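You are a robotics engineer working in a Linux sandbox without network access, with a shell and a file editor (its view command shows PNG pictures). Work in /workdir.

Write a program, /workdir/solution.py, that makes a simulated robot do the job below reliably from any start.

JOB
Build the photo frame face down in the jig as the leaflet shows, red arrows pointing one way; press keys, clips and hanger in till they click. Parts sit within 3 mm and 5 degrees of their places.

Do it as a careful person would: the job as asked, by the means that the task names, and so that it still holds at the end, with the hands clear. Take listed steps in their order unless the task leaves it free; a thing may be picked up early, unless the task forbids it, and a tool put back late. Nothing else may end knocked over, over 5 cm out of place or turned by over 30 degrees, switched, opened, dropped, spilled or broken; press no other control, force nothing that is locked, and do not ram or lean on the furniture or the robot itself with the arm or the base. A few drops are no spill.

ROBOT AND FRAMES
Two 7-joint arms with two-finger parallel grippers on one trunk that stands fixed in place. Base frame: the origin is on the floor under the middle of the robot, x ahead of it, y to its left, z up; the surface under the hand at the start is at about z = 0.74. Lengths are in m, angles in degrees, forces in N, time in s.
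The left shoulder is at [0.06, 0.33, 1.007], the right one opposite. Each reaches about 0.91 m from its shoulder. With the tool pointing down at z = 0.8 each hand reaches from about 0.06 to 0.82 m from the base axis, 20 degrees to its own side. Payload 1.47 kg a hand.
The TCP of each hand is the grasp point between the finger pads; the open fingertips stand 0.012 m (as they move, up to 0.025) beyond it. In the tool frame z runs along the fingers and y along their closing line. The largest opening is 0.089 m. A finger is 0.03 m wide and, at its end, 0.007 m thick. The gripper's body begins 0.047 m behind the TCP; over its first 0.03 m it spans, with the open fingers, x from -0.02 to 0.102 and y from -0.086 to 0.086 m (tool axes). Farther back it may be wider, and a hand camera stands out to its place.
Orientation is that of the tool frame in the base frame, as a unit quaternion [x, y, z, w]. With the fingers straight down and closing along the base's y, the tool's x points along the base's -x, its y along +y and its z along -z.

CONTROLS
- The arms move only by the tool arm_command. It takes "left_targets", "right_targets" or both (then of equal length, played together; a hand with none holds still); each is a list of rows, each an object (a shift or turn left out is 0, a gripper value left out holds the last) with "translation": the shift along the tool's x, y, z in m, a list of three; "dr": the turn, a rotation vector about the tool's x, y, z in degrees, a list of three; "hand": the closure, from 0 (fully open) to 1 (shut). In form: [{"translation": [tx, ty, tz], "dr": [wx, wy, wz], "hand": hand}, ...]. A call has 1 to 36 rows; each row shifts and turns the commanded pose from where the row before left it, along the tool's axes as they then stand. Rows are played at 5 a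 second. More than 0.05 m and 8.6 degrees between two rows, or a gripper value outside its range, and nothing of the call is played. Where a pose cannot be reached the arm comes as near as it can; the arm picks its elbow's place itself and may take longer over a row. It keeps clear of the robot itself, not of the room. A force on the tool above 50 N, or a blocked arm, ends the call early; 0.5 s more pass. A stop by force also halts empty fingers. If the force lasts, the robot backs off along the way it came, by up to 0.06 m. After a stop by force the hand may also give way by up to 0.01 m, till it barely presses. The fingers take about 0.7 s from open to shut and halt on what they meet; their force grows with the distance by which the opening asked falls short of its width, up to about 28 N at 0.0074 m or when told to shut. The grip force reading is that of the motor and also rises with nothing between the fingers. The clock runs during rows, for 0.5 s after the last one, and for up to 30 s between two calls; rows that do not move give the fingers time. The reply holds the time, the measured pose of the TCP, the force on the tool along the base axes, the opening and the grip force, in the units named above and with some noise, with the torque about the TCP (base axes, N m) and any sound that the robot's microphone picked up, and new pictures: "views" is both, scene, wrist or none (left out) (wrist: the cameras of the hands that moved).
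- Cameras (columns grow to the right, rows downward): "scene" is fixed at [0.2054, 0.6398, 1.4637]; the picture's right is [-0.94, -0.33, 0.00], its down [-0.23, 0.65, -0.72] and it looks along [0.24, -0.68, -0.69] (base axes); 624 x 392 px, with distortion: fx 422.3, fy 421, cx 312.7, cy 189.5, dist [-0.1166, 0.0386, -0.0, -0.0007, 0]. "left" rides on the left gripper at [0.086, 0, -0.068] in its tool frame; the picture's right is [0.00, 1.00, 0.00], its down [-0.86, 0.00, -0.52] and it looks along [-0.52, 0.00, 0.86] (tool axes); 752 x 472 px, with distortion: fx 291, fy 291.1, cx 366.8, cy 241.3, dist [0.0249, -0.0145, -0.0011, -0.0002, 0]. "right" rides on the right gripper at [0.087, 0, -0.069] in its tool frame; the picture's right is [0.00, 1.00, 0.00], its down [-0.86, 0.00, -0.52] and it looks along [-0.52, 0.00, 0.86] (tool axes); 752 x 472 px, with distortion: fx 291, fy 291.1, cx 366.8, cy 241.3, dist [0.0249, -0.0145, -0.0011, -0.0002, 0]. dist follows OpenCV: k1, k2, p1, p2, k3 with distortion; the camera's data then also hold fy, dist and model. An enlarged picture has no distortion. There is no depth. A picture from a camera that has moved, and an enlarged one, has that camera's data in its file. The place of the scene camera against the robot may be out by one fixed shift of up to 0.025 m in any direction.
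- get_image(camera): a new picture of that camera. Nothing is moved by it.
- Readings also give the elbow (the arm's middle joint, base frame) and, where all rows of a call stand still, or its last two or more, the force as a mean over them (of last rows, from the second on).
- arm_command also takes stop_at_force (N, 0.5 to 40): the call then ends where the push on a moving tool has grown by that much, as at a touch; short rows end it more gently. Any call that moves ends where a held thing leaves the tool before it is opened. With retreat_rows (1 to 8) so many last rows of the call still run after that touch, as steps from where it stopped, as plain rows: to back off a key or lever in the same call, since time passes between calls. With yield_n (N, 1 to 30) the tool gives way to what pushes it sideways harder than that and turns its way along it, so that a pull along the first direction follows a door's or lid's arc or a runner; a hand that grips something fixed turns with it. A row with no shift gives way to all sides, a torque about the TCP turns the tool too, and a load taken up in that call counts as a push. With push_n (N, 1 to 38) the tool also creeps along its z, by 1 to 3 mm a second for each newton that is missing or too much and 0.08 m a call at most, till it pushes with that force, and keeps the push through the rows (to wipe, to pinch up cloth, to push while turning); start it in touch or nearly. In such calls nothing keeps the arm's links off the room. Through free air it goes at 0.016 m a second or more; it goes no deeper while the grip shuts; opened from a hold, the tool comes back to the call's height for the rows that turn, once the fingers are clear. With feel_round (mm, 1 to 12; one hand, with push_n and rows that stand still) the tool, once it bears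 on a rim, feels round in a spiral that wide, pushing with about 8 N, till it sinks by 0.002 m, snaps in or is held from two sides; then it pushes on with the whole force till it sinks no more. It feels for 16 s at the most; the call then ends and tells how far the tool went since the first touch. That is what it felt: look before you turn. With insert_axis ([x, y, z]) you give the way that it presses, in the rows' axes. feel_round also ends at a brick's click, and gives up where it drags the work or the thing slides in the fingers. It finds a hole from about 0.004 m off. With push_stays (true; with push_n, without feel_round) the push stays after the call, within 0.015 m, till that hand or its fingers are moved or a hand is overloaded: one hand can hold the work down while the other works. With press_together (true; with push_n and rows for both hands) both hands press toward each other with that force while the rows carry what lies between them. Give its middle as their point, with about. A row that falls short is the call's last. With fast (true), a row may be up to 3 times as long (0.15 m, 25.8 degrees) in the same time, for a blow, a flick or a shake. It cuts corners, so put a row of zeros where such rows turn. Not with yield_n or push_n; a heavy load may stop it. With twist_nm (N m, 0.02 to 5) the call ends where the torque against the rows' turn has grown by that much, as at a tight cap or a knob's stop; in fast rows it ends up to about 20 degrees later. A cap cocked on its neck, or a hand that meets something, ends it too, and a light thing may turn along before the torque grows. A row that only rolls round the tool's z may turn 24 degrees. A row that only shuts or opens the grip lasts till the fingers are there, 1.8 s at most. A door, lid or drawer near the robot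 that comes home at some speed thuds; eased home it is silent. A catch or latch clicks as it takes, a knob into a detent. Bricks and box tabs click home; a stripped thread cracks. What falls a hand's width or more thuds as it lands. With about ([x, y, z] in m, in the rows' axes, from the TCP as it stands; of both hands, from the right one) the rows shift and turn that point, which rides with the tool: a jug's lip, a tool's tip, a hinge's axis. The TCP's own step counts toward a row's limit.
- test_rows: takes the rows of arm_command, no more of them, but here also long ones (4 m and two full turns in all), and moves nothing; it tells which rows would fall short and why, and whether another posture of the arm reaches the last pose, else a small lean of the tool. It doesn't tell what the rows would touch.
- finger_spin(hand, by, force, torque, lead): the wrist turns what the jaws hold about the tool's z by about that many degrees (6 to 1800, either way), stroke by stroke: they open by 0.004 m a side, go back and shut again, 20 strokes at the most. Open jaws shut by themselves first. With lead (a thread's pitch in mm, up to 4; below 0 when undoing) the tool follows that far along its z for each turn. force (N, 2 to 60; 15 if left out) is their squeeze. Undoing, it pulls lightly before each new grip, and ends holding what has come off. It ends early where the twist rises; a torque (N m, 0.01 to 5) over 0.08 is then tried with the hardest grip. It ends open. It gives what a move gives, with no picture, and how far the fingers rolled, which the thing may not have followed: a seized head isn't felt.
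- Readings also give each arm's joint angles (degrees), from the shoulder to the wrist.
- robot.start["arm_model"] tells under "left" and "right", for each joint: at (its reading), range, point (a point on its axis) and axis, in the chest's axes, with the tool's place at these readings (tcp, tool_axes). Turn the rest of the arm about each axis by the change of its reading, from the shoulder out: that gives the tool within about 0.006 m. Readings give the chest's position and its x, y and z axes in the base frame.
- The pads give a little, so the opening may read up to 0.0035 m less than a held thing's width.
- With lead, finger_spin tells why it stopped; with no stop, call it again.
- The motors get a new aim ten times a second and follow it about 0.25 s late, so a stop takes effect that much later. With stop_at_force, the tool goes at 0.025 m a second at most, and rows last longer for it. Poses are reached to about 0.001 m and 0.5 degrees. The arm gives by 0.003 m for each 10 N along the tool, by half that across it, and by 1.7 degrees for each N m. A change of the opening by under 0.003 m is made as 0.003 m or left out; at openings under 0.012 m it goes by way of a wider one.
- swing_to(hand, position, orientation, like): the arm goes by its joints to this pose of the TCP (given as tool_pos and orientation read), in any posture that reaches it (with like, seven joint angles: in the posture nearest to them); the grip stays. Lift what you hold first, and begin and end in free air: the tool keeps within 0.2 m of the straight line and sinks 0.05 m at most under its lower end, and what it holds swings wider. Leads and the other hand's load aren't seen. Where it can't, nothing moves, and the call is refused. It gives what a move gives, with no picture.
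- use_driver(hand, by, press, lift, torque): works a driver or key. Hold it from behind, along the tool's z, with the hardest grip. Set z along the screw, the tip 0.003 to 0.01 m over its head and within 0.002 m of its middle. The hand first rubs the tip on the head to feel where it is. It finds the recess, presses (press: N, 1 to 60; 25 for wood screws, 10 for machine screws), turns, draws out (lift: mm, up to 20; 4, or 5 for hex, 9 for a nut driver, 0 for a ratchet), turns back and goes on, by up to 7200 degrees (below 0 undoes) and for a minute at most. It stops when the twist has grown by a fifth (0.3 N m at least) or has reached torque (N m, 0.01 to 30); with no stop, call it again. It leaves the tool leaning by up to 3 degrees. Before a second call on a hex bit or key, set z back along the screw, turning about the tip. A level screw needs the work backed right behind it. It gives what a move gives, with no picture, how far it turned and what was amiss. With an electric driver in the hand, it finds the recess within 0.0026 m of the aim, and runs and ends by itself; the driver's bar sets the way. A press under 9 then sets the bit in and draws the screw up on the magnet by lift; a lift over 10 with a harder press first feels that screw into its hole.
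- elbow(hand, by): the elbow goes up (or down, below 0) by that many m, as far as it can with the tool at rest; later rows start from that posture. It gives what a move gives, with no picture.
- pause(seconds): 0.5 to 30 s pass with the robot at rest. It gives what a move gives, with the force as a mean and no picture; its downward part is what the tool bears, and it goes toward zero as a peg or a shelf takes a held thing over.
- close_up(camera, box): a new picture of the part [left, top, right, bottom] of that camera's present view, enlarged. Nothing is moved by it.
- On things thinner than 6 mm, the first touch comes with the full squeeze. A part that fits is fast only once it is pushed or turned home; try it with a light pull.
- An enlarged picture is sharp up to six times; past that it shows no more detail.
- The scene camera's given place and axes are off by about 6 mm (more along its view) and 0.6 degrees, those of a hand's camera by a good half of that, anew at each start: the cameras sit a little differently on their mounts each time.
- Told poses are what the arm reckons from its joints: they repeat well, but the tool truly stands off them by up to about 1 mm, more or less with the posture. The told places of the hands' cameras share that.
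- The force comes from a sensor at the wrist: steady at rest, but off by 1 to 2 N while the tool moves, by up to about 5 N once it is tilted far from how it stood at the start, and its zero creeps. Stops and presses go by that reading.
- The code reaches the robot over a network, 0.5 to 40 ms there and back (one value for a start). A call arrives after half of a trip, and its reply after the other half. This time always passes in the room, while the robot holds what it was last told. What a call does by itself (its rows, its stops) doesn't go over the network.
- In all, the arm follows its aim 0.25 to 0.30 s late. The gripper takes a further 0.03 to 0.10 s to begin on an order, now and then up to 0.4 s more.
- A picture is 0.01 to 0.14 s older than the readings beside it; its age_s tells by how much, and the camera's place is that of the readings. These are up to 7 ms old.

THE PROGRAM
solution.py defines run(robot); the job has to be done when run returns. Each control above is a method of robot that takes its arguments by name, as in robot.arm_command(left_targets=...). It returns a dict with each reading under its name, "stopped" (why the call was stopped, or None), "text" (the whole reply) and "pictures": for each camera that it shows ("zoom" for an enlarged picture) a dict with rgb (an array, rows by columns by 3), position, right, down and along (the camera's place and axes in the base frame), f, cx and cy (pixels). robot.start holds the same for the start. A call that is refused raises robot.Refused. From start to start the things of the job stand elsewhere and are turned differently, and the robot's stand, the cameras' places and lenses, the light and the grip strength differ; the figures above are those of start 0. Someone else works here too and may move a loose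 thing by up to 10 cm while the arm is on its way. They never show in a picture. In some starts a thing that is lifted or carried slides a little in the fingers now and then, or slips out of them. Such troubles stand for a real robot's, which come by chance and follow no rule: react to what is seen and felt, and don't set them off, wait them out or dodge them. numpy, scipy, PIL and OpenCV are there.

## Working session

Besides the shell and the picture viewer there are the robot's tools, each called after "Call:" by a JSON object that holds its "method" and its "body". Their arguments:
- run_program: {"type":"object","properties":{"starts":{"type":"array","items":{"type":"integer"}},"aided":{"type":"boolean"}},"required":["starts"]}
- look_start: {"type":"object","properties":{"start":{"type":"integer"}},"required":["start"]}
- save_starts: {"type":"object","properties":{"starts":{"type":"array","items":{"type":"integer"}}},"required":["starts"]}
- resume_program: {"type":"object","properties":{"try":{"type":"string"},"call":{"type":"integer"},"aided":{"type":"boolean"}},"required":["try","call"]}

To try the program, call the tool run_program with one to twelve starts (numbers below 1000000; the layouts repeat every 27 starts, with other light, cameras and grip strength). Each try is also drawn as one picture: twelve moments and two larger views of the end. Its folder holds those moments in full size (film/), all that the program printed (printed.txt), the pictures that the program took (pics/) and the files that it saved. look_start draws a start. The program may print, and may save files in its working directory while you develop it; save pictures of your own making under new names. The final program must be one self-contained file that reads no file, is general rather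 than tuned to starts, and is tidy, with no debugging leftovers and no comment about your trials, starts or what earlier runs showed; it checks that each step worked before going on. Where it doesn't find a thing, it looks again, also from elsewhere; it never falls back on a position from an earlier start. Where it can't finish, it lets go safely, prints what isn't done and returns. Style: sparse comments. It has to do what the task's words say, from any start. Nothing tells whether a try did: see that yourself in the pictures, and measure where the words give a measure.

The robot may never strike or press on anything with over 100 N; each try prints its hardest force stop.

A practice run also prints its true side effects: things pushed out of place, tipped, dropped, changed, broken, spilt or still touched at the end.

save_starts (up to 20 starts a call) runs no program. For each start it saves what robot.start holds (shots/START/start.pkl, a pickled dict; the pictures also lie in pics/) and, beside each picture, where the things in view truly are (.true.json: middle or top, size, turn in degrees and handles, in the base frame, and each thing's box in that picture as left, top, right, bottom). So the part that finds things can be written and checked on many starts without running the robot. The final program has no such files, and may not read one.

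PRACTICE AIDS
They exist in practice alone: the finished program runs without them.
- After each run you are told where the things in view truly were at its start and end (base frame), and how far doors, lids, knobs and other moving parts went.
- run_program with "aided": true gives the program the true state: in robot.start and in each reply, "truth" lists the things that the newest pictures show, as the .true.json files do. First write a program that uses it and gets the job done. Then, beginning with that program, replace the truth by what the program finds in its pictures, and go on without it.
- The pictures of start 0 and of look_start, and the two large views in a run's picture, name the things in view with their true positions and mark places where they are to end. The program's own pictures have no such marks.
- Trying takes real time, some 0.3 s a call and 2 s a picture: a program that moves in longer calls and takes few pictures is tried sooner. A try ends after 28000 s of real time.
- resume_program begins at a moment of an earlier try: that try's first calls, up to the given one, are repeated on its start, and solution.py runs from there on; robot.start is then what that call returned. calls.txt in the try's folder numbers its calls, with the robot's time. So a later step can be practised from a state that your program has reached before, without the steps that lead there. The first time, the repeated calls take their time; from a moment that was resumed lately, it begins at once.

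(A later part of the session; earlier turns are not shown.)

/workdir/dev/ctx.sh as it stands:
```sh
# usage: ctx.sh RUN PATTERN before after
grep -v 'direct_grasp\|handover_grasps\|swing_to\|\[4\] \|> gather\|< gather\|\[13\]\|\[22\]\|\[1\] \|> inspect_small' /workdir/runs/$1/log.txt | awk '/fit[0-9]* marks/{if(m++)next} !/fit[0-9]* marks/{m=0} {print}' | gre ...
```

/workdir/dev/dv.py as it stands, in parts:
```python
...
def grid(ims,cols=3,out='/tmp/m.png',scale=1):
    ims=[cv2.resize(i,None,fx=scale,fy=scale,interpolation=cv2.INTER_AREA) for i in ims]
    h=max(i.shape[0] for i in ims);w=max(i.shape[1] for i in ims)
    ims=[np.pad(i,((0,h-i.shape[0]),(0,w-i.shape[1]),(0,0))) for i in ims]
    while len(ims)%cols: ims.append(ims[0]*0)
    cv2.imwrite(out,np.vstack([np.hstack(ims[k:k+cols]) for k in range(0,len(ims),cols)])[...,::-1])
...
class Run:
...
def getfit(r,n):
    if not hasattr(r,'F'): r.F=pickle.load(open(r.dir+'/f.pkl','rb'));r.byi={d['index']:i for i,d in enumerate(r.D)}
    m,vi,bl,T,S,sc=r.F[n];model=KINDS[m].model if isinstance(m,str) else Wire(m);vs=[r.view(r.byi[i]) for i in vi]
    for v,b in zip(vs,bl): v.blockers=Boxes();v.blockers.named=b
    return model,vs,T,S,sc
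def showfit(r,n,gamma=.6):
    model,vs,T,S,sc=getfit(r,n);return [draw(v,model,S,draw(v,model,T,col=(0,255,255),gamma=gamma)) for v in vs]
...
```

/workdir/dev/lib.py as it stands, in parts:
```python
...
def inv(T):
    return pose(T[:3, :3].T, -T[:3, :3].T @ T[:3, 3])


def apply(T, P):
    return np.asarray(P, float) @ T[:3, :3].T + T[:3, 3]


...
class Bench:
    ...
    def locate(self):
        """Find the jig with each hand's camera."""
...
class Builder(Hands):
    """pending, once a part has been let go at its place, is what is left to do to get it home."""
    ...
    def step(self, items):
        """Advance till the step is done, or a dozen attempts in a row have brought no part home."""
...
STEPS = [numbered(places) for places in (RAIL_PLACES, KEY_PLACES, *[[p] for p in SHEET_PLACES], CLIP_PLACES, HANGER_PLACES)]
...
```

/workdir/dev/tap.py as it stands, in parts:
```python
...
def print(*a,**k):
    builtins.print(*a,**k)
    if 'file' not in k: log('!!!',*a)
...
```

```bash
cd /workdir && cat src/c_arm.py
```

```text
# ---------------------------------------------------------------- gripper and obstacles

OPEN = 0.0889
HALF_FINGER = 0.015
CAMERA_AXES = axes((-0.856, 0, -0.517), (-0.517, 0, 0.856))
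CAMERA_PLACE = {"left": (0.0867, 0, -0.0695), "right": (0.0867, 0, -0.0687)}


def fingertip(gap):
    """How far the fingertips stand beyond the TCP; the fingers swing on 55 mm links."""
    return np.sqrt(0.055 ** 2 - (gap / 2 - 0.009) ** 2) - 0.0302


def closure(gap):
    return float(np.clip(1 - gap / OPEN, 0, 1))


def finger_blocks(gap):
    g, t = gap / 2 / MM, fingertip(gap) / MM
    one = [block((-16, 16), (g, g + 7), (t - 41, t)),
           block((-8, 8), (g, g + 14), (t - 48, t - 11)),
           block((-14, 14), (g + 3, g + 19), (t - 75, t - 38)),
           block((-8, 8), (g + 5, g + 27), (t - 68, t - 48)),
           block((-8, 8), (g + 5, g + 36), (t - 72, t - 55)),
           block((-7, 7), (15, min(86, g + 51)), (-85, max(t - 63 - g / 2, -56)))]
    return [P * [1, side, 1] for P in one for side in (1, -1)]


def hand_blocks(gap):
    return finger_blocks(gap) + [block((-30, 30), (-51, 51), (-85, -46)),
                                 block((-37, 37), (-50, 50), (-150, -80)),
                                 block((-61, -35), (-18, 18), (-120, -80)),
                                 block((70, 110), (-18, 18), (-104, -60)),
                                 block((35, 85), (-7, 7), (-130, -88))]


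def skin(P, step):
    """Points on the faces of an upright block."""
    low, high = P.min(0), P.max(0)
    grid = np.stack(np.meshgrid(*[np.linspace(a, b, int(np.ceil((b - a) / step)) + 1)
                                  for a, b in zip(low, high)]), -1).reshape(-1, 3)
    return grid[(np.isclose(grid, low) | np.isclose(grid, high)).any(1)]


@functools.lru_cache(maxsize=300)
def _hand_skin(gap, step):
    return np.vstack([skin(P, step) for P in hand_blocks(gap)])


def hand_skin(gap, step=0.025):
    return _hand_skin(round(float(gap), 3), step)


@functools.lru_cache(maxsize=300)
def close_skin(gap):
    """Dense points on the fingers' ends, and sparser ones on the rest of the hand."""
    ends, rest = np.vstack([skin(P, 0.0024) for P in finger_blocks(gap)[:4]]), hand_skin(gap, 0.009)
    limit = fingertip(gap) - 0.026
    return ends[ends[:, 2] > limit], rest[rest[:, 2] < limit]


def hand_room(boxes, T, gap):
    """How far the hand at T stays off the boxes; all but the fingers' ends count 3.5 mm nearer."""
    ends, rest = close_skin(round(float(gap), 4))
    near = boxes.distance(apply(T, ends), 0.008).min()
    return near if near < 0 else min(near, boxes.distance(apply(T, rest), 0.0115).min() - 0.0035)


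class Boxes:
    """Named obstacles."""

    def __init__(self):
        self.named = {}
        self._all = None

    def put(self, name, T, pieces):
        self.named[name] = [(T @ pose(None, (P.min(0) + P.max(0)) / 2), np.ptp(P, axis=0) / 2) for P in pieces]
        self._all = None
        return self

    def drop(self, name):
        self.named.pop(name, None)
        self._all = None

    def without(self, *names):
        rest = Boxes()
        rest.named = {k: v for k, v in self.named.items() if k not in names}
        return rest

    def only(self, *names):
        return self.without(*set(self.named).difference(names))

    def sunk(self, name, depth):
        boxes = self.without()
        boxes.named[name] = [(raised(T, -depth), half) for T, half in self.named.get(name, ())]
        return boxes

    def corners(self):
        signs = np.array(list(itertools.product((-1, 1), repeat=3)))
        return [apply(T, signs * half) for boxes in self.named.values() for T, half in boxes]

    def near(self, P, horizon):
        if self._all is None:
            boxes = [b for group in self.named.values() for b in group]
            T, half = np.reshape([b[0] for b in boxes], (-1, 4, 4)), np.reshape([b[1] for b in boxes], (-1, 3))
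            self._all = T[:, :3, :3], T[:, :3, 3], half, np.einsum("nij,nj->ni", np.abs(T[:, :3, :3]), half)
        R, centre, half, extent = self._all
        near = ((centre - extent < P.max(0) + horizon) & (centre + extent > P.min(0) - horizon)).all(1)
        return R[near], centre[near, None], half[near, None]

    def distance(self, P, horizon=0.1):
        """Signed distance of each point to the nearest box, at most horizon."""
        R, centre, half = self.near(P, horizon)
        d = np.abs((P[None] - centre) @ R) - half
        return (norm(np.maximum(d, 0)) + np.minimum(d.max(2), 0)).min(0, initial=horizon)

    def hide(self, eye, P):
        """Which of the points lie behind a box, seen from eye?"""
        R, centre, half = self.near(np.vstack([P, eye]), 0)
        start, ray = (eye - centre) @ R, (P - eye)[None] @ R + 1e-9
        half = np.sign(ray) * np.maximum(half - 0.0004, 0.0002)
        enter, leave = ((-half - start) / ray).max(2), ((half - start) / ray).min(2)
        return ((enter < leave) & (enter > 0) & (enter < 1 - 0.0012 / norm(P - eye))).any(0)


class FingerEdges:
    """Edges of the hand's own fingers, by which its camera's true mount is found."""
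    shade = "dark"
    ONE = np.array([[[10, 0, -0.85], [-10, 0, -0.95]], [[-14.5, 0, -5], [-14.45, 0, -18]],
                    [[16.1, 6.95, -9], [16.1, 6.95, -4]], [[16.1, 6, -2.1], [16.1, 3, -2.1]]]) * MM

    def outline(self, view, T, spacing=5):
        one = self.ONE + [0, view.gap / 2, fingertip(view.gap) + 0.00016]
        both = np.vstack([one, one[:, ::-1] * [1, -1, 1]])
        X, n = along_segments(view, T, both[:, 0], both[:, 1], spacing / 2)
        outer = X[:, 0] > 0.0155
        inside = np.column_stack([0.016 * outer, X[:, 1] + np.sign(X[:, 1]) * np.where(outer, -0.0035, 0.0035),
                                  np.full(len(X), fingertip(view.gap) - 0.012)])
        away = view.project(apply(T, X)) - view.project(apply(T, inside))
        return X, n * np.sign(np.sum(away * n, 1))[:, None]


# ---------------------------------------------------------------- one arm

def subdivide(path, step, degrees):
    out = []
    for A, B in zip(path, path[1:]):
        n = int(max(1, np.ceil(max(norm(A[:3, 3] - B[:3, 3]) / step, angle(A, B) / degrees) - 1e-6)))
        out += [between(A, B, (i + 1) / n) for i in range(n)]
    return out


def sweep(A, B, extra_roll=0):
    """Poses from A to B that lean by the shortest way and roll about the tool's z."""
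    pivot = np.cross(A[:3, 2], B[:3, 2])
    lean = unit(pivot) * np.arctan2(norm(pivot), A[:3, 2] @ B[:3, 2])
    rest = (expm(lean) @ A[:3, :3]).T @ B[:3, :3]
    roll = heading(rest[:, 0])
    roll -= extra_roll * np.sign(roll)
    n = int(np.ceil(max(abs(roll), np.degrees(norm(lean)), 1) / 30))
    return [pose(expm(s * lean) @ A[:3, :3] @ turn(EZ, s * roll), A[:3, 3] + s * (B[:3, 3] - A[:3, 3]))
            for s in np.linspace(0, 1, n + 1)]


class Arm:
    RADII = np.array([0.06] * 9 + [0.052, 0.048, 0.044, 0.044])
    BERTHS = np.array([0.115] * 3 + [0.1, 0.085] + [0.07] * 4 + [0.075, 0.07, 0.055, 0.05])

    def __init__(self, robot, name, room, air):
        self.robot, self.name, self.room, self.air = robot, name, room, air
        self.side = 1 if name == "left" else -1
        self.other = None
        start = robot.start
        model = start["arm_model"][name]
        chest = pose(axes(*np.array(start["chest axes"])[1:]), start["chest position"])
        self.joint_axes = unit(model["axis"]) @ chest[:3, :3].T
        self.joint_points = apply(chest, model["point"])
        self.model_q = np.array(model["at"], float)
        self.model_T = chest @ pose(axes(*np.array(model["tool_axes"])[1:]), model["tcp"])
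        self.low, self.high = np.array(model["range"], float).T
        self.shoulder = self.joint_points[0]
        self.mount = pose(CAMERA_AXES, CAMERA_PLACE[name])
        self.true_mount = self.mount
        self.lens = start["pictures"][name]
        self.held = self.in_hand = None
        self.clicks, self.tried, self.hindered = 0, [], []
        self.read(start)
        self.aim = self.T

    def read(self, reply):
        def value(key):
            return np.array(reply[f"{self.name}_{key}"], float)
        self.T = pose(Rotation.from_quat(value("orientation")).as_matrix(), value("tool_pos"))
        self.q, self.force, self.torque = value("joint angles"), value("wrist_force"), value("wrist_torque")
        self.gap = float(value("finger_gap"))
        self.clicks += any(line.startswith("heard") and ("snap" in line or "click" in line)
                           for line in reply.get("text", "").splitlines())

    def share(self, reply):
        self.read(reply)
        self.other.read(reply)

    def outline(self, gap):
        """Points on the hand and on what it holds, in the tool's frame."""
        if self.held is None:
            return hand_skin(gap)
        return np.vstack([hand_skin(gap), apply(self.in_hand, np.vstack([self.held.solid.points, self.held.skin[::60]]))])

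    def reluctance(self, T):
        """Grows with the way to the grasp pose T and with each try at it; endless once it was hindered twice."""
        tries, hindered = [sum(norm(T[:3, 3] - old[:3, 3]) < 0.008 and angle(T, old) < 15 for old in poses)
                           for poses in (self.tried, self.hindered)]
        return np.inf if hindered > 1 else 0.5 * (norm(T[:3, 3] - self.shoulder) + tries + hindered)

    # ---- kinematics

    def chain(self, q):
        """Tool pose, Jacobian and joint points at the joint angles q."""
        R, p = np.eye(3), np.zeros(3)
        A, P = np.empty((7, 3)), np.empty((7, 3))
        for i, a in enumerate(np.radians(q - self.model_q)):
            A[i], P[i] = R @ self.joint_axes[i], R @ self.joint_points[i] + p
            R = R @ expm(self.joint_axes[i] * a)
            p = P[i] - R @ self.joint_points[i]
        T = pose(R, p) @ self.model_T
        return T, np.vstack([np.cross(A, T[:3, 3] - P).T, A.T]), P

    def converge(self, q, goal, rounds, tidy=False):
        """Least-motion steps to the goal, as the arm takes them; tidy also brings the elbow up."""
        for i in range(rounds + 1):
            T, J, _ = self.chain(q)
            e = np.r_[goal[:3, 3] - T[:3, 3], cv2.Rodrigues(goal[:3, :3] @ T[:3, :3].T)[0][:, 0]]
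            pulling = tidy and i < rounds - 6
            if norm(e[:3]) < 4e-4 and norm(e[3:]) < 3e-3 and not pulling:
                return q
            gain = J.T @ np.linalg.inv(J @ J.T + 1e-4 * np.eye(6))
            dq = np.degrees(gain @ e)
            if pulling:
                wish = np.clip(q, self.low + 25, self.high - 25) - q
                wish[2] -= 0.5 * q[2]
                dq += 0.5 * (wish - gain @ (J @ wish))
            q = q + dq * min(1, 25 / (np.abs(dq).max() + 1e-9))
            if tidy:
                q[6] = wrap(q[6])
        return None

    def margin(self, q):
        return min((q - self.low).min(), (self.high - q).min())

    def strain(self, q):
        """How awkward a posture is: near the joints' ends, stretched out, or with a low elbow."""
        _, J, P = self.chain(q)
        out = unit(P[4] - P[0])
        bend, top = [unit(v - out * (v @ out)) for v in (P[3] - P[0], EZ)]
        return (ramp(-self.margin(q), -30, 0) ** 2 + ramp(norm(P[4] - P[0]), 0.6, 0.65) ** 2
                + ramp(-np.linalg.svd(J, compute_uv=False)[-1], -0.06, 0) ** 2 + 1.5 * (1 - bend @ top))

    def sound(self, q):
        return q is not None and self.margin(q) > 2 and q[3] > 36

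    def balls(self, q):
        """Centres of the balls (RADII) that cover the arm's links; the arms give each other wider BERTHS."""
        T, _, P = self.chain(q)
        return np.vstack([np.linspace(P[0], P[3], 4)[:3], np.linspace(P[3], P[4], 7)[:6], P[4], P[6],
                          apply(T, [[0, 0, -0.245], [0, 0, -0.2]])])

    def postures(self, T):
        """Sound joint angles for the pose T, the least awkward first."""
        wrist = backed(T, 0.247)[:3, 3] - self.shoulder
        if norm(wrist) > 0.725:
            return []
        found = []
        for roll, pitch in ((0, 60), (70, 70), (-70, 70)):
            seed = np.array([-self.side * heading(wrist), 10, 0, 100, roll, pitch, 0])
            twist = heading((self.chain(seed)[0][:3, :3].T @ T[:3, :3])[:, 0])
            seed[6] = -self.side * twist
            q = self.converge(seed, T, 24, tidy=True)
            if self.sound(q) and all(np.abs(q - known).max() > 20 for known in found) and self.clear_of_base(q, T):
                found.append(q)
            if found and T[2, 2] < -0.9:
                break
        return sorted(found, key=self.strain)

    def clear_of_base(self, q, T):
        balls = self.balls(q)
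        column = self.shoulder - np.outer([0.07, 0.14, 0.21], EZ)
        fixed = np.vstack([column, column * [1, -1, 1], balls[:3]])
        upper_arm = self.other.shoulder + np.outer([0, 0.09, 0.18, 0.27], EZ)
        points = apply(T, hand_skin(0.04))
        return (cdist(points, fixed).min() > 0.085 and cdist(balls[9:], fixed).min() > 0.125
                and cdist(points, upper_arm).min() > 0.15 and cdist(balls, upper_arm).min() > 0.22)

    def links_clear(self, q):
        return (self.air.distance(self.balls(q)[3:]) - self.RADII[3:]).min() > 0.005

    def clear(self, q, T, gap, spacing):
        """Do hand, load and links keep their distance from the bench and the other arm?"""
        points, balls, other = apply(T, self.outline(gap)), self.balls(q), self.other
        if self.air.distance(points, 0.03).min() < spacing or not self.clear_of_base(q, T) or not self.links_clear(q):
            return False
        theirs = other.balls(other.q)
        their_hand = Boxes().put("hand", other.T, hand_blocks(other.gap))
        return ((cdist(balls, theirs) - self.BERTHS - self.BERTHS[:, None]).min() > 0.012
                and (cdist(points, theirs) - self.BERTHS).min() > 0.012
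                and (their_hand.distance(balls, 0.2) - self.BERTHS).min() > 0.012
                and their_hand.distance(points, 0.03).min() > spacing)

    def rehearse(self, q, path, gap=None, spacing=0.008):
        """Joint angles after the path, or None; with a gap, also looks for collisions."""
        for A, B in zip(path, path[1:]):
            for T in subdivide([A, B], 0.025, 10):
                q = self.converge(q, T, 5)
                if not self.sound(q) or (gap is not None and not self.clear(q, T, gap, spacing)):
                    return None
            if not self.clear_of_base(q, B):
                return None
        return q

    def posture_for(self, path):
        """A posture at the path's first pose from which the arm can follow all of it."""
        return next((q for q in self.postures(path[0]) if self.rehearse(q, path) is not None), None)

    def aloft(self, T, way, gap, least=0.0):
        """The pose T, moved along way until hand and load are in free air."""
        points = apply(T, self.outline(gap))
        for d in np.arange(least, 0.25, 0.005):
            if self.air.distance(points + way * d, 0.02).min() > 0.01:
                return shifted(T, way * d)
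        raise NoWay(f"no free air over {T[:3, 3].round(3)}")

    # ---- motion

    def play(self, poses, gaps=None, bearing=False, **options):
        """One row for each pose; tells why the arm stopped. A tool that is bearing on something lags its aim."""
        rows = []
        for i, T in enumerate(poses):
            step = inv(poses[i - 1] if i else self.aim) @ T
            rows.append({"translation": step[:3, 3].tolist(), "dr": np.degrees(logm(step)).tolist()})
            if gaps is not None:
                rows[-1]["hand"] = closure(gaps[i])
        try:
            reply = self.robot.arm_command(**{self.name + "_targets": rows}, **options)
        except self.robot.Refused as refusal:
            raise NoWay(f"{self.name} arm refused: {refusal}") from refusal
        self.share(reply)
        self.aim, stopped = poses[-1], reply["stopped"]
        if stopped or not bearing:
            if stopped or "push_n" in options or norm(self.T[:3, 3] - self.aim[:3, 3]) > 0.004:
                self.aim = pose(self.aim[:3, :3], self.T[:3, 3])
            if angle(self.T, self.aim) > 1.2:
                self.aim = pose(self.T[:3, :3], self.aim[:3, 3])
        if stopped and "left the tool" in stopped:
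            self.rest()
            self.check_hold()
            done = self.nearest(poses)
            return self.play(poses[done:], gaps and gaps[done:], bearing, **options)
        return stopped

    def nearest(self, poses):
        return int(np.argmin([norm(T[:3, 3] - self.T[:3, 3]) + angle(T, self.T) * MM for T in poses]))

    def check_hold(self):
        if self.held is not None and self.gap < 0.0009:
            raise Failed(f"the {self.held.name} slipped out")

    def follow(self, path, gap=None, step=0.03, degrees=7.5, still=0):
        poses = subdivide([self.aim] + list(path), step, degrees)
        poses = [between(self.aim, poses[0], 0.4)] + poses[:-1] + [between(([self.aim] + poses)[-2], poses[-1], 0.7)]
        poses += [path[-1]] * (1 + still)
        for i in range(0, len(poses), 36):
            part = poses[i:i + 36]
            stopped = self.play(part, None if gap is None else [gap] * len(part))
            if stopped:
                raise Failed(f"{self.name} arm stopped: {stopped}")
            if norm(self.T[:3, 3] - part[-1][:3, 3]) > 0.012:
                self.play(subdivide([self.aim] + poses[self.nearest(poses)::-1][:12], step, degrees)[:36])
                raise NoWay(f"{self.name} arm fell short of {part[-1][:3, 3].round(3)}")

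    def settle(self, T, tolerance=0.0004, tries=4):
        """Take out what the joints' friction leaves between the tool and the pose T."""
        for i in range(tries):
            miss = T[:3, 3] - self.T[:3, 3]
            if norm(miss) < tolerance and angle(T, self.T) < 0.35:
                return
            R = self.aim[:3, :3] if angle(T, self.T) < 0.35 else T[:3, :3] @ self.T[:3, :3].T @ self.aim[:3, :3]
            self.play([pose(R, self.aim[:3, 3] + miss * (1 if norm(miss) > 0.0015 else 0.6))])

    def set_gap(self, gap, rows=3):
        self.play([self.aim] * rows, [gap] * rows)

    def rest(self, seconds=0.5):
        self.share(self.robot.pause(seconds=seconds))

    def touch(self, way, force, step=0.001):
        """Go along the vector way until the push has grown by force; tells whether it has."""
        poses = subdivide([self.aim, shifted(self.aim, way)], max(step, norm(way) / 36), 8)
        return bool(self.play(poses, bearing=True, stop_at_force=force))

    def ease(self):
        """Take the load off the tool by aiming it where it is."""
        if norm(self.T[:3, 3] - self.aim[:3, 3]) > 0.0008:
            self.play(subdivide([self.aim, pose(self.aim[:3, :3], self.T[:3, 3])], 0.005, 8), bearing=True)

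    def wiggle(self, radius, twist=0.0):
        """From a touch, spiral under a light push, so that what rests on an edge slides off it."""
        start = self.aim
        spiral = arc(radius, span=(0, 1080), count=31) * np.linspace(0.4, 1, 31)[:, None]
        poses = [turned(shifted(start, [x, y, -0.003]), turn(EZ, twist * np.sin(0.9 * i)), apply(start, EZ * fingertip(self.gap)))
                 for i, (x, y) in enumerate(spiral)]
        self.play(poses + [raised(start, -0.003)], bearing=True)
        self.ease()

    def push(self, force, rows):
        # Under load the arm gives away from its shoulder; the slanted aim makes up for that.
        way = unit(0.34 * unit((self.shoulder - self.T[:3, 3]) * [1, 1, 0]) - EZ)
        self.play([self.aim] * rows, bearing=force > 1, push_n=force, insert_axis=(way @ self.aim[:3, :3]).tolist())

    def push_home(self, clicks):
        """From a touch, push down harder and harder till more clicks than those are heard; then ease off."""
        for force in (13, 22, 30, 38):
            if self.clicks == clicks:
                self.push(force, 6)
        self.push(1, 10)
        return self.clicks > clicks

    def withdraw(self, way):
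        """Leave a contact; only in free air does the reading tell where the arm is aimed."""
        self.play(subdivide([self.aim, shifted(self.aim, way)], 0.008, 8))
        self.aim = pose(self.aim[:3, :3], self.T[:3, 3])

    def routes(self, A, B):
        top = max(A[2, 3], B[2, 3])
        for extra_roll in (0, 360):
            yield sweep(A, B, extra_roll)
        for lift, inward in ((0.0, 0), (0.05, 0), (0.06, 0.08), (0.14, 0), (0.14, 0.12)):
            ends = [shifted(T, [-inward * (T[0, 3] > 0.42), 0, top + lift - T[2, 3]]) for T in (A, B)]
            for extra_roll in (0, 360):
                yield [A] + sweep(*ends, extra_roll) + [B]

    def travel(self, T, then=(), gap=None, step=0.04):
        """Go through free air to T, arriving in a posture from which the poses in then can follow."""
        onward = [T] + list(then)
        best = self.posture_for(onward)
        if best is None:
            raise NoWay(f"{self.name} arm cannot reach {T[:3, 3].round(3)}")
        wide = max(self.gap, gap or 0)
        at_ends = min(self.air.distance(apply(E, self.outline(wide)), 0.03).min() for E in (self.aim, T))
        spacing = min(0.015, at_ends - 0.002)
        fallback = None
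        for route in self.routes(self.aim, T):
            q = self.rehearse(self.q, route)
            if q is None or self.rehearse(q, onward) is None or self.rehearse(self.q, route, wide, spacing) is None:
                continue
            if self.strain(q) < self.strain(best) + (0.3 if self.held is None else 0.8):
                return self.follow(route[1:], gap, step)
            fallback = fallback or route
        if self.swing(T, best, wide, spacing):
            return self.follow([T], gap, step)
        if fallback is None:
            raise NoWay(f"{self.name} arm finds no way to {T[:3, 3].round(3)}")
        self.follow(fallback[1:], gap, step)

    def swing(self, T, goal, gap, spacing):
        """Change posture high above the bench and end above T."""
        for level, inward in ((0.88, 0), (0.95, 0), (0.95, 0.1), (1.05, 0.05), (1.12, 0.15)):
            A, B = [shifted(E, [-inward * (E[0, 3] > 0.42), 0, max(0, level - E[2, 3])]) for E in (self.aim, T)]
            qa, qb = self.rehearse(self.q, [self.aim, A], gap, spacing), self.rehearse(goal, [T, B], gap, spacing)
            if qa is None or qb is None:
                continue
            if all(self.clear(q, self.chain(q)[0], gap, 0.025) for q in np.linspace(qa, qb, 24)):
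                self.follow([A])
                try:
                    reply = self.robot.swing_to(hand=self.name, position=B[:3, 3].tolist(), like=qb.tolist(),
                                                orientation=Rotation.from_matrix(B[:3, :3]).as_quat().tolist())
                except self.robot.Refused:
                    continue
                self.share(reply)
                self.aim = B if norm(self.T[:3, 3] - B[:3, 3]) < 0.003 else self.T
                if reply["stopped"]:
                    raise Failed(f"{self.name} arm stopped: {reply['stopped']}")
                return True
        return False

    # ---- its camera

    def view_of(self, pic):
        tool = camera_pose(pic) @ inv(self.mount)
        return View(pic, tool @ self.true_mount, tool, self.gap)

    def blockers(self):
        """What may stand in this camera's way: the things on the bench, and the other arm."""
        other = self.other
        links = [P + np.array([[-0.85], [0.85]]) * radius for P, radius in zip(other.balls(other.q), self.RADII)]
        return self.room.sunk("ground", 0.003).put("hand", other.T, hand_blocks(other.gap)).put("links", np.eye(4), links)

    def hide_robot(self, view, grow=3):
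        own = finger_blocks(self.gap) + [block((-30, 36), (-51, 51), (-50, -46))]
        view.blockers = self.blockers().put("own", view.tool, own)
        if self.held is not None:
            view.blockers.put("held", view.tool @ self.in_hand, self.held.boxes)
        view.hide([apply(view.tool, P) for P in own], grow)
        return view.hide([apply(self.other.T, P) for P in hand_blocks(self.other.gap)], grow + view.f / 200)

    def look(self):
        return self.hide_robot(self.view_of(self.robot.get_image(camera=self.name)["pictures"][self.name]))

    def zoom(self, P, span, bare=False):
        """An enlarged picture, at least span metres high, round the point P."""
        d = apply(inv(self.T @ self.true_mount), P)
        size = np.array(self.lens["rgb"].shape[1::-1])
        times = np.clip(size[1] * d[2] ** 2 / (self.lens["f"] * span * norm(d)), 1.05, 6)
        half = size / times / 2
        middle = np.clip(d[:2] / d[2] * self.lens["f"] + [self.lens["cx"], self.lens["cy"]], half, size - half)
        box = [int(round(v)) for v in (*(middle - half), *(middle + half))]
        view = self.view_of(self.robot.close_up(camera=self.name, box=box)["pictures"]["zoom"])
        return view if bare else self.hide_robot(view)

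    def eye_pose(self, P, sight, distance, camera_side, slant=20):
        """Tool pose whose camera sees P along sight, the fingers slant degrees off that line."""
        sight = unit(sight)
        R = axes(np.cross(sight, turn(EZ, camera_side)[:, 0]), sight) @ turn(EY, slant)
        return pose(R, P - sight * distance - R @ self.true_mount[:3, 3])

    def vantage(self, P, sight, distance):
        """Bring the camera to where it sees P along sight; tells whether the arm got there."""
        poses = [self.eye_pose(P, sight, distance, side, slant) for slant in (12, 33) for side in range(5, 360, 30)]
        poses.sort(key=lambda T: angle(T, self.T) / 150 + 2 * T[2, 2])
        options = []
        for T in poses:
            q = self.posture_for([T]) if T[2, 2] < -0.6 and (distance < 0.2 or sight @ T[:3, 2] > 0.95) else None
            if q is not None and self.clear(q, T, OPEN, 0.015):
                options.append((self.strain(q) + angle(T, self.T) / 200 + T[2, 2], T))
                if len(options) == 4 or self.strain(q) < 0.1:
                    break
        for _, T in sorted(options, key=lambda option: option[0]):
            try:
                self.travel(T, gap=OPEN)
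            except NoWay:
                continue
            self.rest()
            return True
        return False

    def calibrate(self):
        """Find how the camera truly sits on the hand, from the open fingers in its picture."""
        views = []
        for side in (1, -1):
            tip = apply(self.T, [0.002, side * (self.gap / 2 + 0.002), fingertip(self.gap) - 0.004])
            view = self.zoom(tip, 0.038, bare=True)
            view.C = self.mount
            views.append(view)
        edges, best = FingerEdges(), (None, 0)
        for shift in sorted(itertools.product((0, -3, 3, -6, 6), repeat=3), key=norm):
            T, _ = fit(edges, views, pose(None, np.array(shift) * MM), (5, 5, 5, 0.2, 0.2, 0.2), (30, 20, 12), slack=1e-3)
            found = fit(edges, views, T, (2, 2, 2, 0.4, 0.4, 0.4), (8, 4, 2, 2), slack=1e-3, within=1)
            best = best_of([best, found])
            if best[1] > 0.85:
                break
        if best[1] > 0.6:
            self.true_mount = inv(best[0]) @ self.mount
        return best[1] > 0.6
```

```bash
cd /workdir && cat dev/e13.py dev/build.py; sed -n 260,272p runs/030_start185/calls.txt | cut -c1-150
```

```text
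def _run(robot):
    CAP[0]=robot.start['time']+1500
    b=Builder(robot);b.home.update(STEPS[0]);b.locate()
    for i,P in enumerate(([0.414,0.19,0.755],[0.506,0.421,0.746],[0.66,0.253,0.755],[0.387,0.412,0.745])):
        p=b.inspect_small(np.array(P),'dark');p.tries=i*.1
        if i==1: p.T=min((p.T @ twin for twin in KEY.twins), key=lambda T: T[2, 2]);p.twins=[twin for twin in KEY.twins if twin[2, 2] > 0]
    b.step(STEPS[1]);print(b.unpressed)
import sys,glob
s='\n\n'.join(open(f).read() for f in sorted(glob.glob('/workdir/src/*.py')))
for e in sys.argv[1:]: s+='\n\n'+open(f'/workdir/dev/{e}.py').read()
compile(s,'solution.py','exec')
open('/workdir/solution.py','w').write(s)
open('/workdir/dev/lib.py','w').write('\n\n'.join(open(f).read() for f in sorted(glob.glob('/workdir/src/*.py'))))
260 436.9 s close_up
261 438.3 s arm_command
262 439.3 s pause
263 439.3 s close_up
264 440.6 s arm_command
265 441.6 s pause
266 443.0 s arm_command
267 448.4 s swing_to
268 449.6 s arm_command
269 452.4 s arm_command
270 453.4 s pause
271 453.4 s close_up
272 456.0 s arm_command
```

```bash
cd /workdir && cat > dev/e15.py <<'E'
def _run(robot):
    CAP[0]=robot.start['time']+600
    b=Builder(robot);b.home.update(list(STEPS[0].items())[:3]);b.locate();b.stocked=True
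    b.last_seen=apply(b.J,[-.089,.002,.014])
    b.step(STEPS[0]);print(list(b.home))
E
python3 dev/build.py tap e15
```

```text
(no output)
```

Call:
{"method": "resume_program", "body": {"try": "030_start185", "call": 265}}

```text
start 185: the program ran to its end; ended at 560 s after 82 calls; force stops 0; side effects: none; picture: runs/031_start185/film.png
truly, at the start (base frame, m): short frame rail middle [0.455, 0.155, 0.759], turned 0.0 degrees; long frame rail middle [0.245, 0.013, 0.75], turned 90.0 degrees; short frame rail middle [0.501, 0.226, 0.759], turned 16.0 degrees; long frame rail middle [0.455, 0.299, 0.759], turned 0.0 degrees; small glass pane middle [0.53, -0.297, 0.775], turned 0.0 degrees; mounted photo middle [0.4, -0.297, 0.775], turned 0.0 degrees; photo back middle [0.47, -0.452, 0.776], turned -90.0 degrees; bow tie key middle [0.255, 0.288, 0.746], turned -69.0 degrees; back clip middle [0.618, -0.354, 0.745], turned -157.0 degrees; bow tie key middle [0.394, 0.07, 0.755], turned -149.0 degrees; back clip middle [0.323, -0.373, 0.761], turned 101.0 degrees; bow tie key middle [0.583, 0.102, 0.755], turned 16.0 degrees; back clip middle [0.47, -0.267, 0.754], turned -151.0 degrees; bow tie key middle [0.456, 0.092, 0.755], turned -91.0 degrees; back clip middle [0.554, -0.39, 0.754], turned -101.0 degrees; toothed brass hanger middle [0.374, -0.399, 0.754], turned -53.0 degrees
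truly, at the end (base frame, m): short frame rail middle [0.535, -0.082, 0.768], turned -90.0 degrees; long frame rail middle [0.447, -0.146, 0.768], turned 180.0 degrees; short frame rail middle [0.358, -0.081, 0.768], turned 90.0 degrees; long frame rail middle [0.447, -0.017, 0.768], turned 0.0 degrees; small glass pane middle [0.53, -0.297, 0.775], turned 0.0 degrees; mounted photo middle [0.4, -0.297, 0.775], turned 0.0 degrees; photo back middle [0.47, -0.452, 0.776], turned -90.0 degrees; back clip middle [0.618, -0.354, 0.745], turned -157.0 degrees; bow tie key middle [0.394, 0.07, 0.755], turned -149.0 degrees; back clip middle [0.322, -0.374, 0.76], turned 100.0 degrees; bow tie key middle [0.583, 0.102, 0.755], turned 16.0 degrees; back clip middle [0.47, -0.267, 0.754], turned -151.0 degrees; bow tie key middle [0.456, 0.092, 0.755], turned -91.0 degrees; back clip middle [0.554, -0.39, 0.754], turned -101.0 degrees; toothed brass hanger middle [0.374, -0.399, 0.754], turned -53.0 degrees; photo frame job board middle [0.43, -0.082, 0.757], turned -90.0 degrees
['long rail 1', 'long rail 2', 'short rail 3', 'short rail 4']
calls 82 pics 20 t 560 cpu 9 real 536
```

```bash
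cd /workdir; grep -H '!!!' runs/030_start*/log.txt | sed 's/runs.030_start//; s/.log.txt:!!!//' | cut -c1-120; bash dev/ctx.sh 030_start169 'does not go in' 40 3 | grep -v 'marks' | cut -c1-170
```

```text
162 The frame is built.
162 calls 1042 pics 142 t 1735 cpu 53 real 2452
163 Looking again: the fingers did not close on the clip.
163 Looking again: the clip slipped out.
163 Looking again: the hanger has slid in the fingers.
163 The frame is built.
163 calls 1298 pics 198 t 2234 cpu 192 real 3063
164 Looking again: the fingers did not close on the key.
164 The frame is built.
164 calls 1275 pics 194 t 2236 cpu 155 real 2976
166 Looking again: the fingers met something on their way.
166 Looking again: the key was the wrong way up.
166 The frame is built.
166 calls 1312 pics 191 t 2312 cpu 142 real 3184
168 The frame is built.
168 calls 1013 pics 138 t 1756 cpu 63 real 2372
169 Looking again: the long rail does not go in.
169 Looking again: the key was the wrong way up.
169 The frame is built.
169 calls 1363 pics 191 t 2388 cpu 115 real 3330
170 Looking again: the fingers did not close on the key.
170 Looking again: the key was the wrong way up.
170 The frame is built.
170 calls 1377 pics 187 t 2472 cpu 185 real 3359
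173 Looking again: the fingers met something on their way.
173 The frame is built.
173 calls 1135 pics 161 t 1988 cpu 85 real 2712
178 Looking again: the short rail slipped out.
178 Looking again: the key slipped out.
178 Looking again: the key was the wrong way up.
178 Looking again: the clip does not go in.
178 Looking again: the clip slipped out.
178 The frame is built.
178 calls 1632 pics 218 t 2859 cpu 156 real 4139
182 Looking again: the key was the wrong way up.
182 The frame is built.
182 calls 1298 pics 178 t 2279 cpu 111 real 3067
185 Looking again: the short rail slipped out.
185 Stopped: no short rail is to be seen.
185 Not done: short rail 4, key 1, key 2, key 3, key 4, glass, photo, back, clip 1, clip 2, clip 3, clip 4, hanger.
185 calls 563 pics 129 t 1054 cpu 139 real 1102
188 The frame is built.
188 calls 1105 pics 154 t 1876 cpu 66 real 2588
 fit108 long rail [v40] 0.71 [0.18 -0.09 1.05] [-0.67 -2.28 -0.15] 
 fit109 long rail [v40] 0.63 [-1.26 0.55 1.7 ] [-0.05 6. -0.78] 
 fit116 long rail [v40] 0.71 [-0.62 -0.14 0.98] [-0.66 2.11 -0.12] 
 fit117 long rail [v40] 0.63 [-0.75 -0.31 -1.03] [-0.18 1.27 0.26] 
 fit118 long rail [v40] 0.71 [0.33 -0.16 1.27] [-0.67 -1.94 -0.05] 
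 fit119 long rail [v40] 0.62 [-1.48 0.54 2.07] [-0.21 6. -0.8 ] 
 fit120 long rail [v40] 0.61 [4.07 -0.47 1.3 ] [0.8 -1.91 0.78] 
 fit126 long rail [v40] 0.75 [-0.49 -0.2 1.1 ] [-0.67 2.18 -0.05] 
 fit127 long rail [v40] 0.66 [-0.12 -0.37 -0.65] [-0.13 1.59 0.32] 
 fit128 long rail [v40] 0.78 [0.61 -0.3 1.69] [-0.59 -1.34 0.13] 
 fit130 long rail [v40] 0.64 [3.98 -0.57 1.66] [0.8 -1.36 0.8 ] 
 fit136 long rail [v40] 0.79 [-0.14 -0.33 1.56] [-0.64 2.68 0.1 ] 
 fit137 long rail [v40] 0.67 [-0.15 -0.41 -0.47] [-0.08 1.77 0.37] 
 fit138 long rail [v40] 0.80 [0.83 -0.43 2.16] [-0.46 -0.74 0.28] 
 fit146 long rail [v40] 0.80 [-0.21 -0.4 1.77] [-0.6 2.87 0.16] 
 fit147 long rail [v40] 0.72 [1.21 -0.49 0. ] [-0. 2.13 0.44] 
 fit148 long rail [v40] 0.82 [0.66 -0.49 2.44] [-0.4 -0.43 0.33] 
 fit150 long rail [v40] 0.61 [3.47 -0.32 5.87] [0.41 2.51 0.34] 
 fit156 long rail [v40] 0.82 [-1.02 -0.38 1.62] [-0.61 2.68 0.13] 
 fit157 long rail [v40] 0.69 [-0.23 -0.33 -1.05] [-0.02 1.16 0.27] 
 fit158 long rail [v40] 0.81 [0.3 -0.51 2.52] [-0.34 -0.37 0.34] 
 fit160 long rail [v40] 0.62 [3.07 -0.32 6.4 ] [0.21 2.76 0.28] 
 fit166 long rail [v40] 0.80 [-1.02 -0.25 0.95] [-0.67 2.01 0.01] 
 fit167 long rail [v40] 0.66 [-0.57 -0.32 -1.35] [-0.01 0.92 0.24] 
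 fit168 long rail [v40] 0.81 [0.65 -0.59 2.48] [-0.17 -0.39 0.42] 
 fit170 long rail [v40] 0.63 [2.8 -0.37 6.47] [0.14 2.63 0.29] 
 fit176 long rail [v40] 0.79 [-0.05 -0.24 0.71] [-0.69 1.8 -0. ] 
 fit177 long rail [v40] 0.61 [-1.44 0.03 1.73] [0.04 3.05 -0.01] 
 fit178 long rail [v40] 0.82 [0.88 -0.59 2.46] [-0.11 -0.38 0.4 ] 
 fit180 long rail [v40] 0.63 [2.17 -0.34 6.67] [0.09 2.62 0.25] 
 # 171 l [5] [646.5 -50.2 812.1] [0.2, 0.8, -0.2] 0.0299 
 # 172 l [5] [646.6 -48.4 810.7] [-0.2, -0.1, -0.5] 0.0299 
 # 173 l [5] [646.6 -48.9 809.5] [-0.6, -0.3, 0.0] 0.0299 STOP5
 wiggle [1.3 -0.9 0.6] [-3.8 1.7 2.7]
 # 176 l [6] [647.9 -49.6 809.3] [-1.5, 0.5, 1.7] 0.0299 STOP7
 wiggle [1.9 -0.1 -0.7] [-1. 0.9 2.5]
 # 179 l [6] [650. -49.7 808.6] [-0.2, 0.2, 1.3] 0.0299 STOP8
 wiggle [1.4 0.1 0.2] [-0.8 0.3 1.2]
 # 182 l [6] [650.8 -49.2 808.6] [-0.4, 0.4, 0.9] 0.0295 STOP8
< put_rail False 1.7s
!!! Looking again: the long rail does not go in.
> set_down #184 left
 # 188 l [2.5] [511.6 226.9 796.6] [-0.3, 0.0, 0.5] 0.0295 STOP14
> locate #191
```

```bash
cd /workdir && awk '/> pick/{n++} n>=2' runs/030_start169/log.txt | awk '/does not go in/{exit} {print}' | grep -v 'marks\|\[v40\]' | awk '!/long rail \[v3[0-9]\] 0.[67]/' | cut -c1-150 | head -50; cat > dev/t2.py <<'E'
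from dv import *
r=Run('030_start169')
getfit(r,0)
idx={}
for n,f in enumerate(r.F):
    if f[0] is not None and isinstance(f[0],str) and f[0]=='long rail' and len(f[1])==1: idx.setdefault(f[1][0],[]).append(n)
ims=[]
for v,ns in idx.items():
    n=max(ns,key=lambda n:r.F[n][5]);print(v,len(ns),n,r.F[n][5],r.F[ns[0]][5],(inv(r.F[ns[0]][3])@r.F[n][4])[:3,3]*1000)
    ims+=showfit(r,ns[0])
grid(ims,2)
E
python3 dev/t2.py
```

```text
> pick #224 <long rail [ 10. 381.  10.] up [0.   0.01 1.  ] > <G left w30.0 1.61 z[ 0.  0. -1.] in[-0.    3.   38.67]>
 fit181 long rail [v49 v50] 1.00 [0.26 0.09 0.9 ] [ 0.03 -0.1  -0.03] 
 # 236 l  [3.5] [655.1 402.2 788.5] [-0.2, 0.1, 0.0] 0.0356 
 shut 0.0299 [0.  0.1 0.1]
 # 238 l  [15] [655.1 402.  798.5] [-0.2, 0.1, -0.6] 0.0299 
> put_rail #239 left T[  0. -64.  10.]
 fit189 long rail [v53] 0.97 [-0.01 -0.17 -0.07] [-0.43  0.08 -0.02] 
 # 250 l  [5] [646.4 -51.1 811.4] [-0.1, 0.2, -0.4] 0.0299 
 # 251 l  [5] [646.5 -49.3 809.5] [0.0, 0.2, -0.4] 0.0299 
 # 252 l  [5] [646.4 -49.3 807.1] [-0.1, 0.3, -0.2] 0.0299 stopped in row 4 (left hand): the force on the tool changed by as much as was asked
 wiggle [ 0.1 -0.4 -1.7] [-0.6  0.2 -0.6]
 # 255 l  [6] [646.4 -49.7 797.9] [-0.7, 0.0, 0.1] 0.0299 stopped in row 12 (left hand): the force on the tool changed by as much as was asked
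< put_rail True 0.3s
> gather #258 long rail 1 [  0. 270.   5.]
> direct_grasp #258 <long rail [-131.  211.   10.] up [-0.   -0.01  1.  ] > T[ 0. 64. 10.] [<<run_path>.Grip object at 0x7f169735a3c0>] 0.003
< direct_grasp <G left w30.0 1.78 z[ 0.  0. -1.] in[-0.    3.   38.67]> 0.1s
> pick #258 <long rail [-131.  211.   10.] up [-0.   -0.01  1.  ] > <G left w30.0 1.78 z[ 0.  0. -1.] in[-0.    3.   38.67]>
 fit190 long rail [v54 v55] 1.00 [-0.06 -0.72  0.9 ] [-0.09  0.26 -0.03] 
 # 271 l  [3.5] [512.3 225.9 788.2] [-0.4, -0.1, 0.4] 0.036 
 shut 0.0299 [0.  0.4 0.1]
 # 275 l  [15] [512.7 226.4 796.8] [-0.3, 0.1, -0.5] 0.0299 
> put_rail #276 left T[ 0. 64. 10.]
 fit198 long rail [v58] 0.96 [-0.   -0.14  0.28] [-0.36 -0.06 -0.13] 
 # 289 l  [5] [644.3  87.8 811.6] [-0.1, 0.2, -0.4] 0.0299 
 # 290 l  [5] [644.3  85.6 809.4] [-0.4, 0.0, 0.0] 0.0299 
 # 291 l  [5] [645.1  84.3 807.9] [0.5, -1.0, 0.4] 0.0299 stopped in row 7 (left hand): the force on the tool changed by as much as was asked
 wiggle [-0.6  1.1 -2.6] [ 0.  -0.8 -0.8]
 # 294 l  [6] [645.1  85.5 797.8] [-0.6, -1.3, 1.2] 0.0299 stopped in row 12 (left hand): the force on the tool changed by as much as was asked
< put_rail True 0.3s
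> gather #297 short rail 2 [  0. 270.   5.]
> direct_grasp #297 <short rail [ 10. 237.  11.] up [-0.    0.01  1.  ] > T[89.  0. 10.] [<<run_path>.Grip object at 0x7f1696b28690>] 0.003
< direct_grasp <G left w30.0 0.49 z[ 0.5   0.   -0.87] in[ 3.12 -3.   47.66]> 0.5s
> pick #297 <short rail [ 10. 237.  11.] up [-0.    0.01  1.  ] > <G left w30.0 0.49 z[ 0.5   0.   -0.87] in[ 3.12 -3.   47.66]>
 fit199 short rail [v59 v60] 0.99 [0.11 0.07 0.13] [-0.56 -0.04  0.01] 
 # 305 l  [3.5] [634.6 257.9 792.2] [-0.1, 0.2, -0.1] 0.036 
 shut 0.0299 [-0.4  0.3  0.4]
 # 308 l  [15] [634.5 258.3 801.1] [-0.1, 0.1, -0.1] 0.0299 
> put_rail #309 left T[89.  0. 10.]
 fit207 short rail [v63] 0.88 [-0.22 -0.03 -0.29] [-0.21 -0.56 -0.21] 
 # 323 l  [5] [739.5  39.4 815.3] [-0.3, 0.0, 0.1] 0.0299 
 # 324 l  [5] [737.8  39.3 813.7] [-0.2, 0.1, 0.0] 0.0299 
 # 325 l  [5] [737.6  39.  812.5] [-0.8, 0.3, 1.1] 0.0299 stopped in row 5 (left hand): the force on the tool changed by as much as was asked
 wiggle [ 0.5  1.2 -3.7] [-0.1 -1.4  0.1]
 # 328 l  [6] [738.1  40.1 802. ] [-0.1, -1.0, 1.6] 0.0299 stopped in row 11 (left hand): the force on the tool changed by as much as was asked
< put_rail True 0.7s
> gather #331 short rail 1 [  0. 270.   5.]
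> direct_grasp #331 <short rail [ 31. 307.  11.] up [-0.    0.01  1.  ] > T[-89.   0.  10.] [<<run_path>.Grip object at 0x7f1696b28690>] 0.003
< direct_grasp <G left w30.0 1.74 z[ 0.  0. -1.] in[ 0.    3.   38.67]> 0.0s
> pick #331 <short rail [ 31. 307.  11.] up [-0.    0.01  1.  ] > <G left w30.0 1.74 z[ 0.  0. -1.] in[ 0.    3.   38.67]>
 fit208 short rail [v64 v65] 1.00 [ 0.38 -0.04  0.42] [-0.19 -0.26 -0.02] 
37 1 8 0.9572196092072652 0.9572196092072652 [-0.36  0.09  0.13]
40 165 16 0.8390243612350105 0.8390243612350105 [ 2.13  0.07 -0.75]
53 1 189 0.9662456804459497 0.9662456804459497 [0.01 0.1  0.07]
58 1 198 0.9621256797348411 0.9621256797348411 [-0.02  0.08 -0.28]
```

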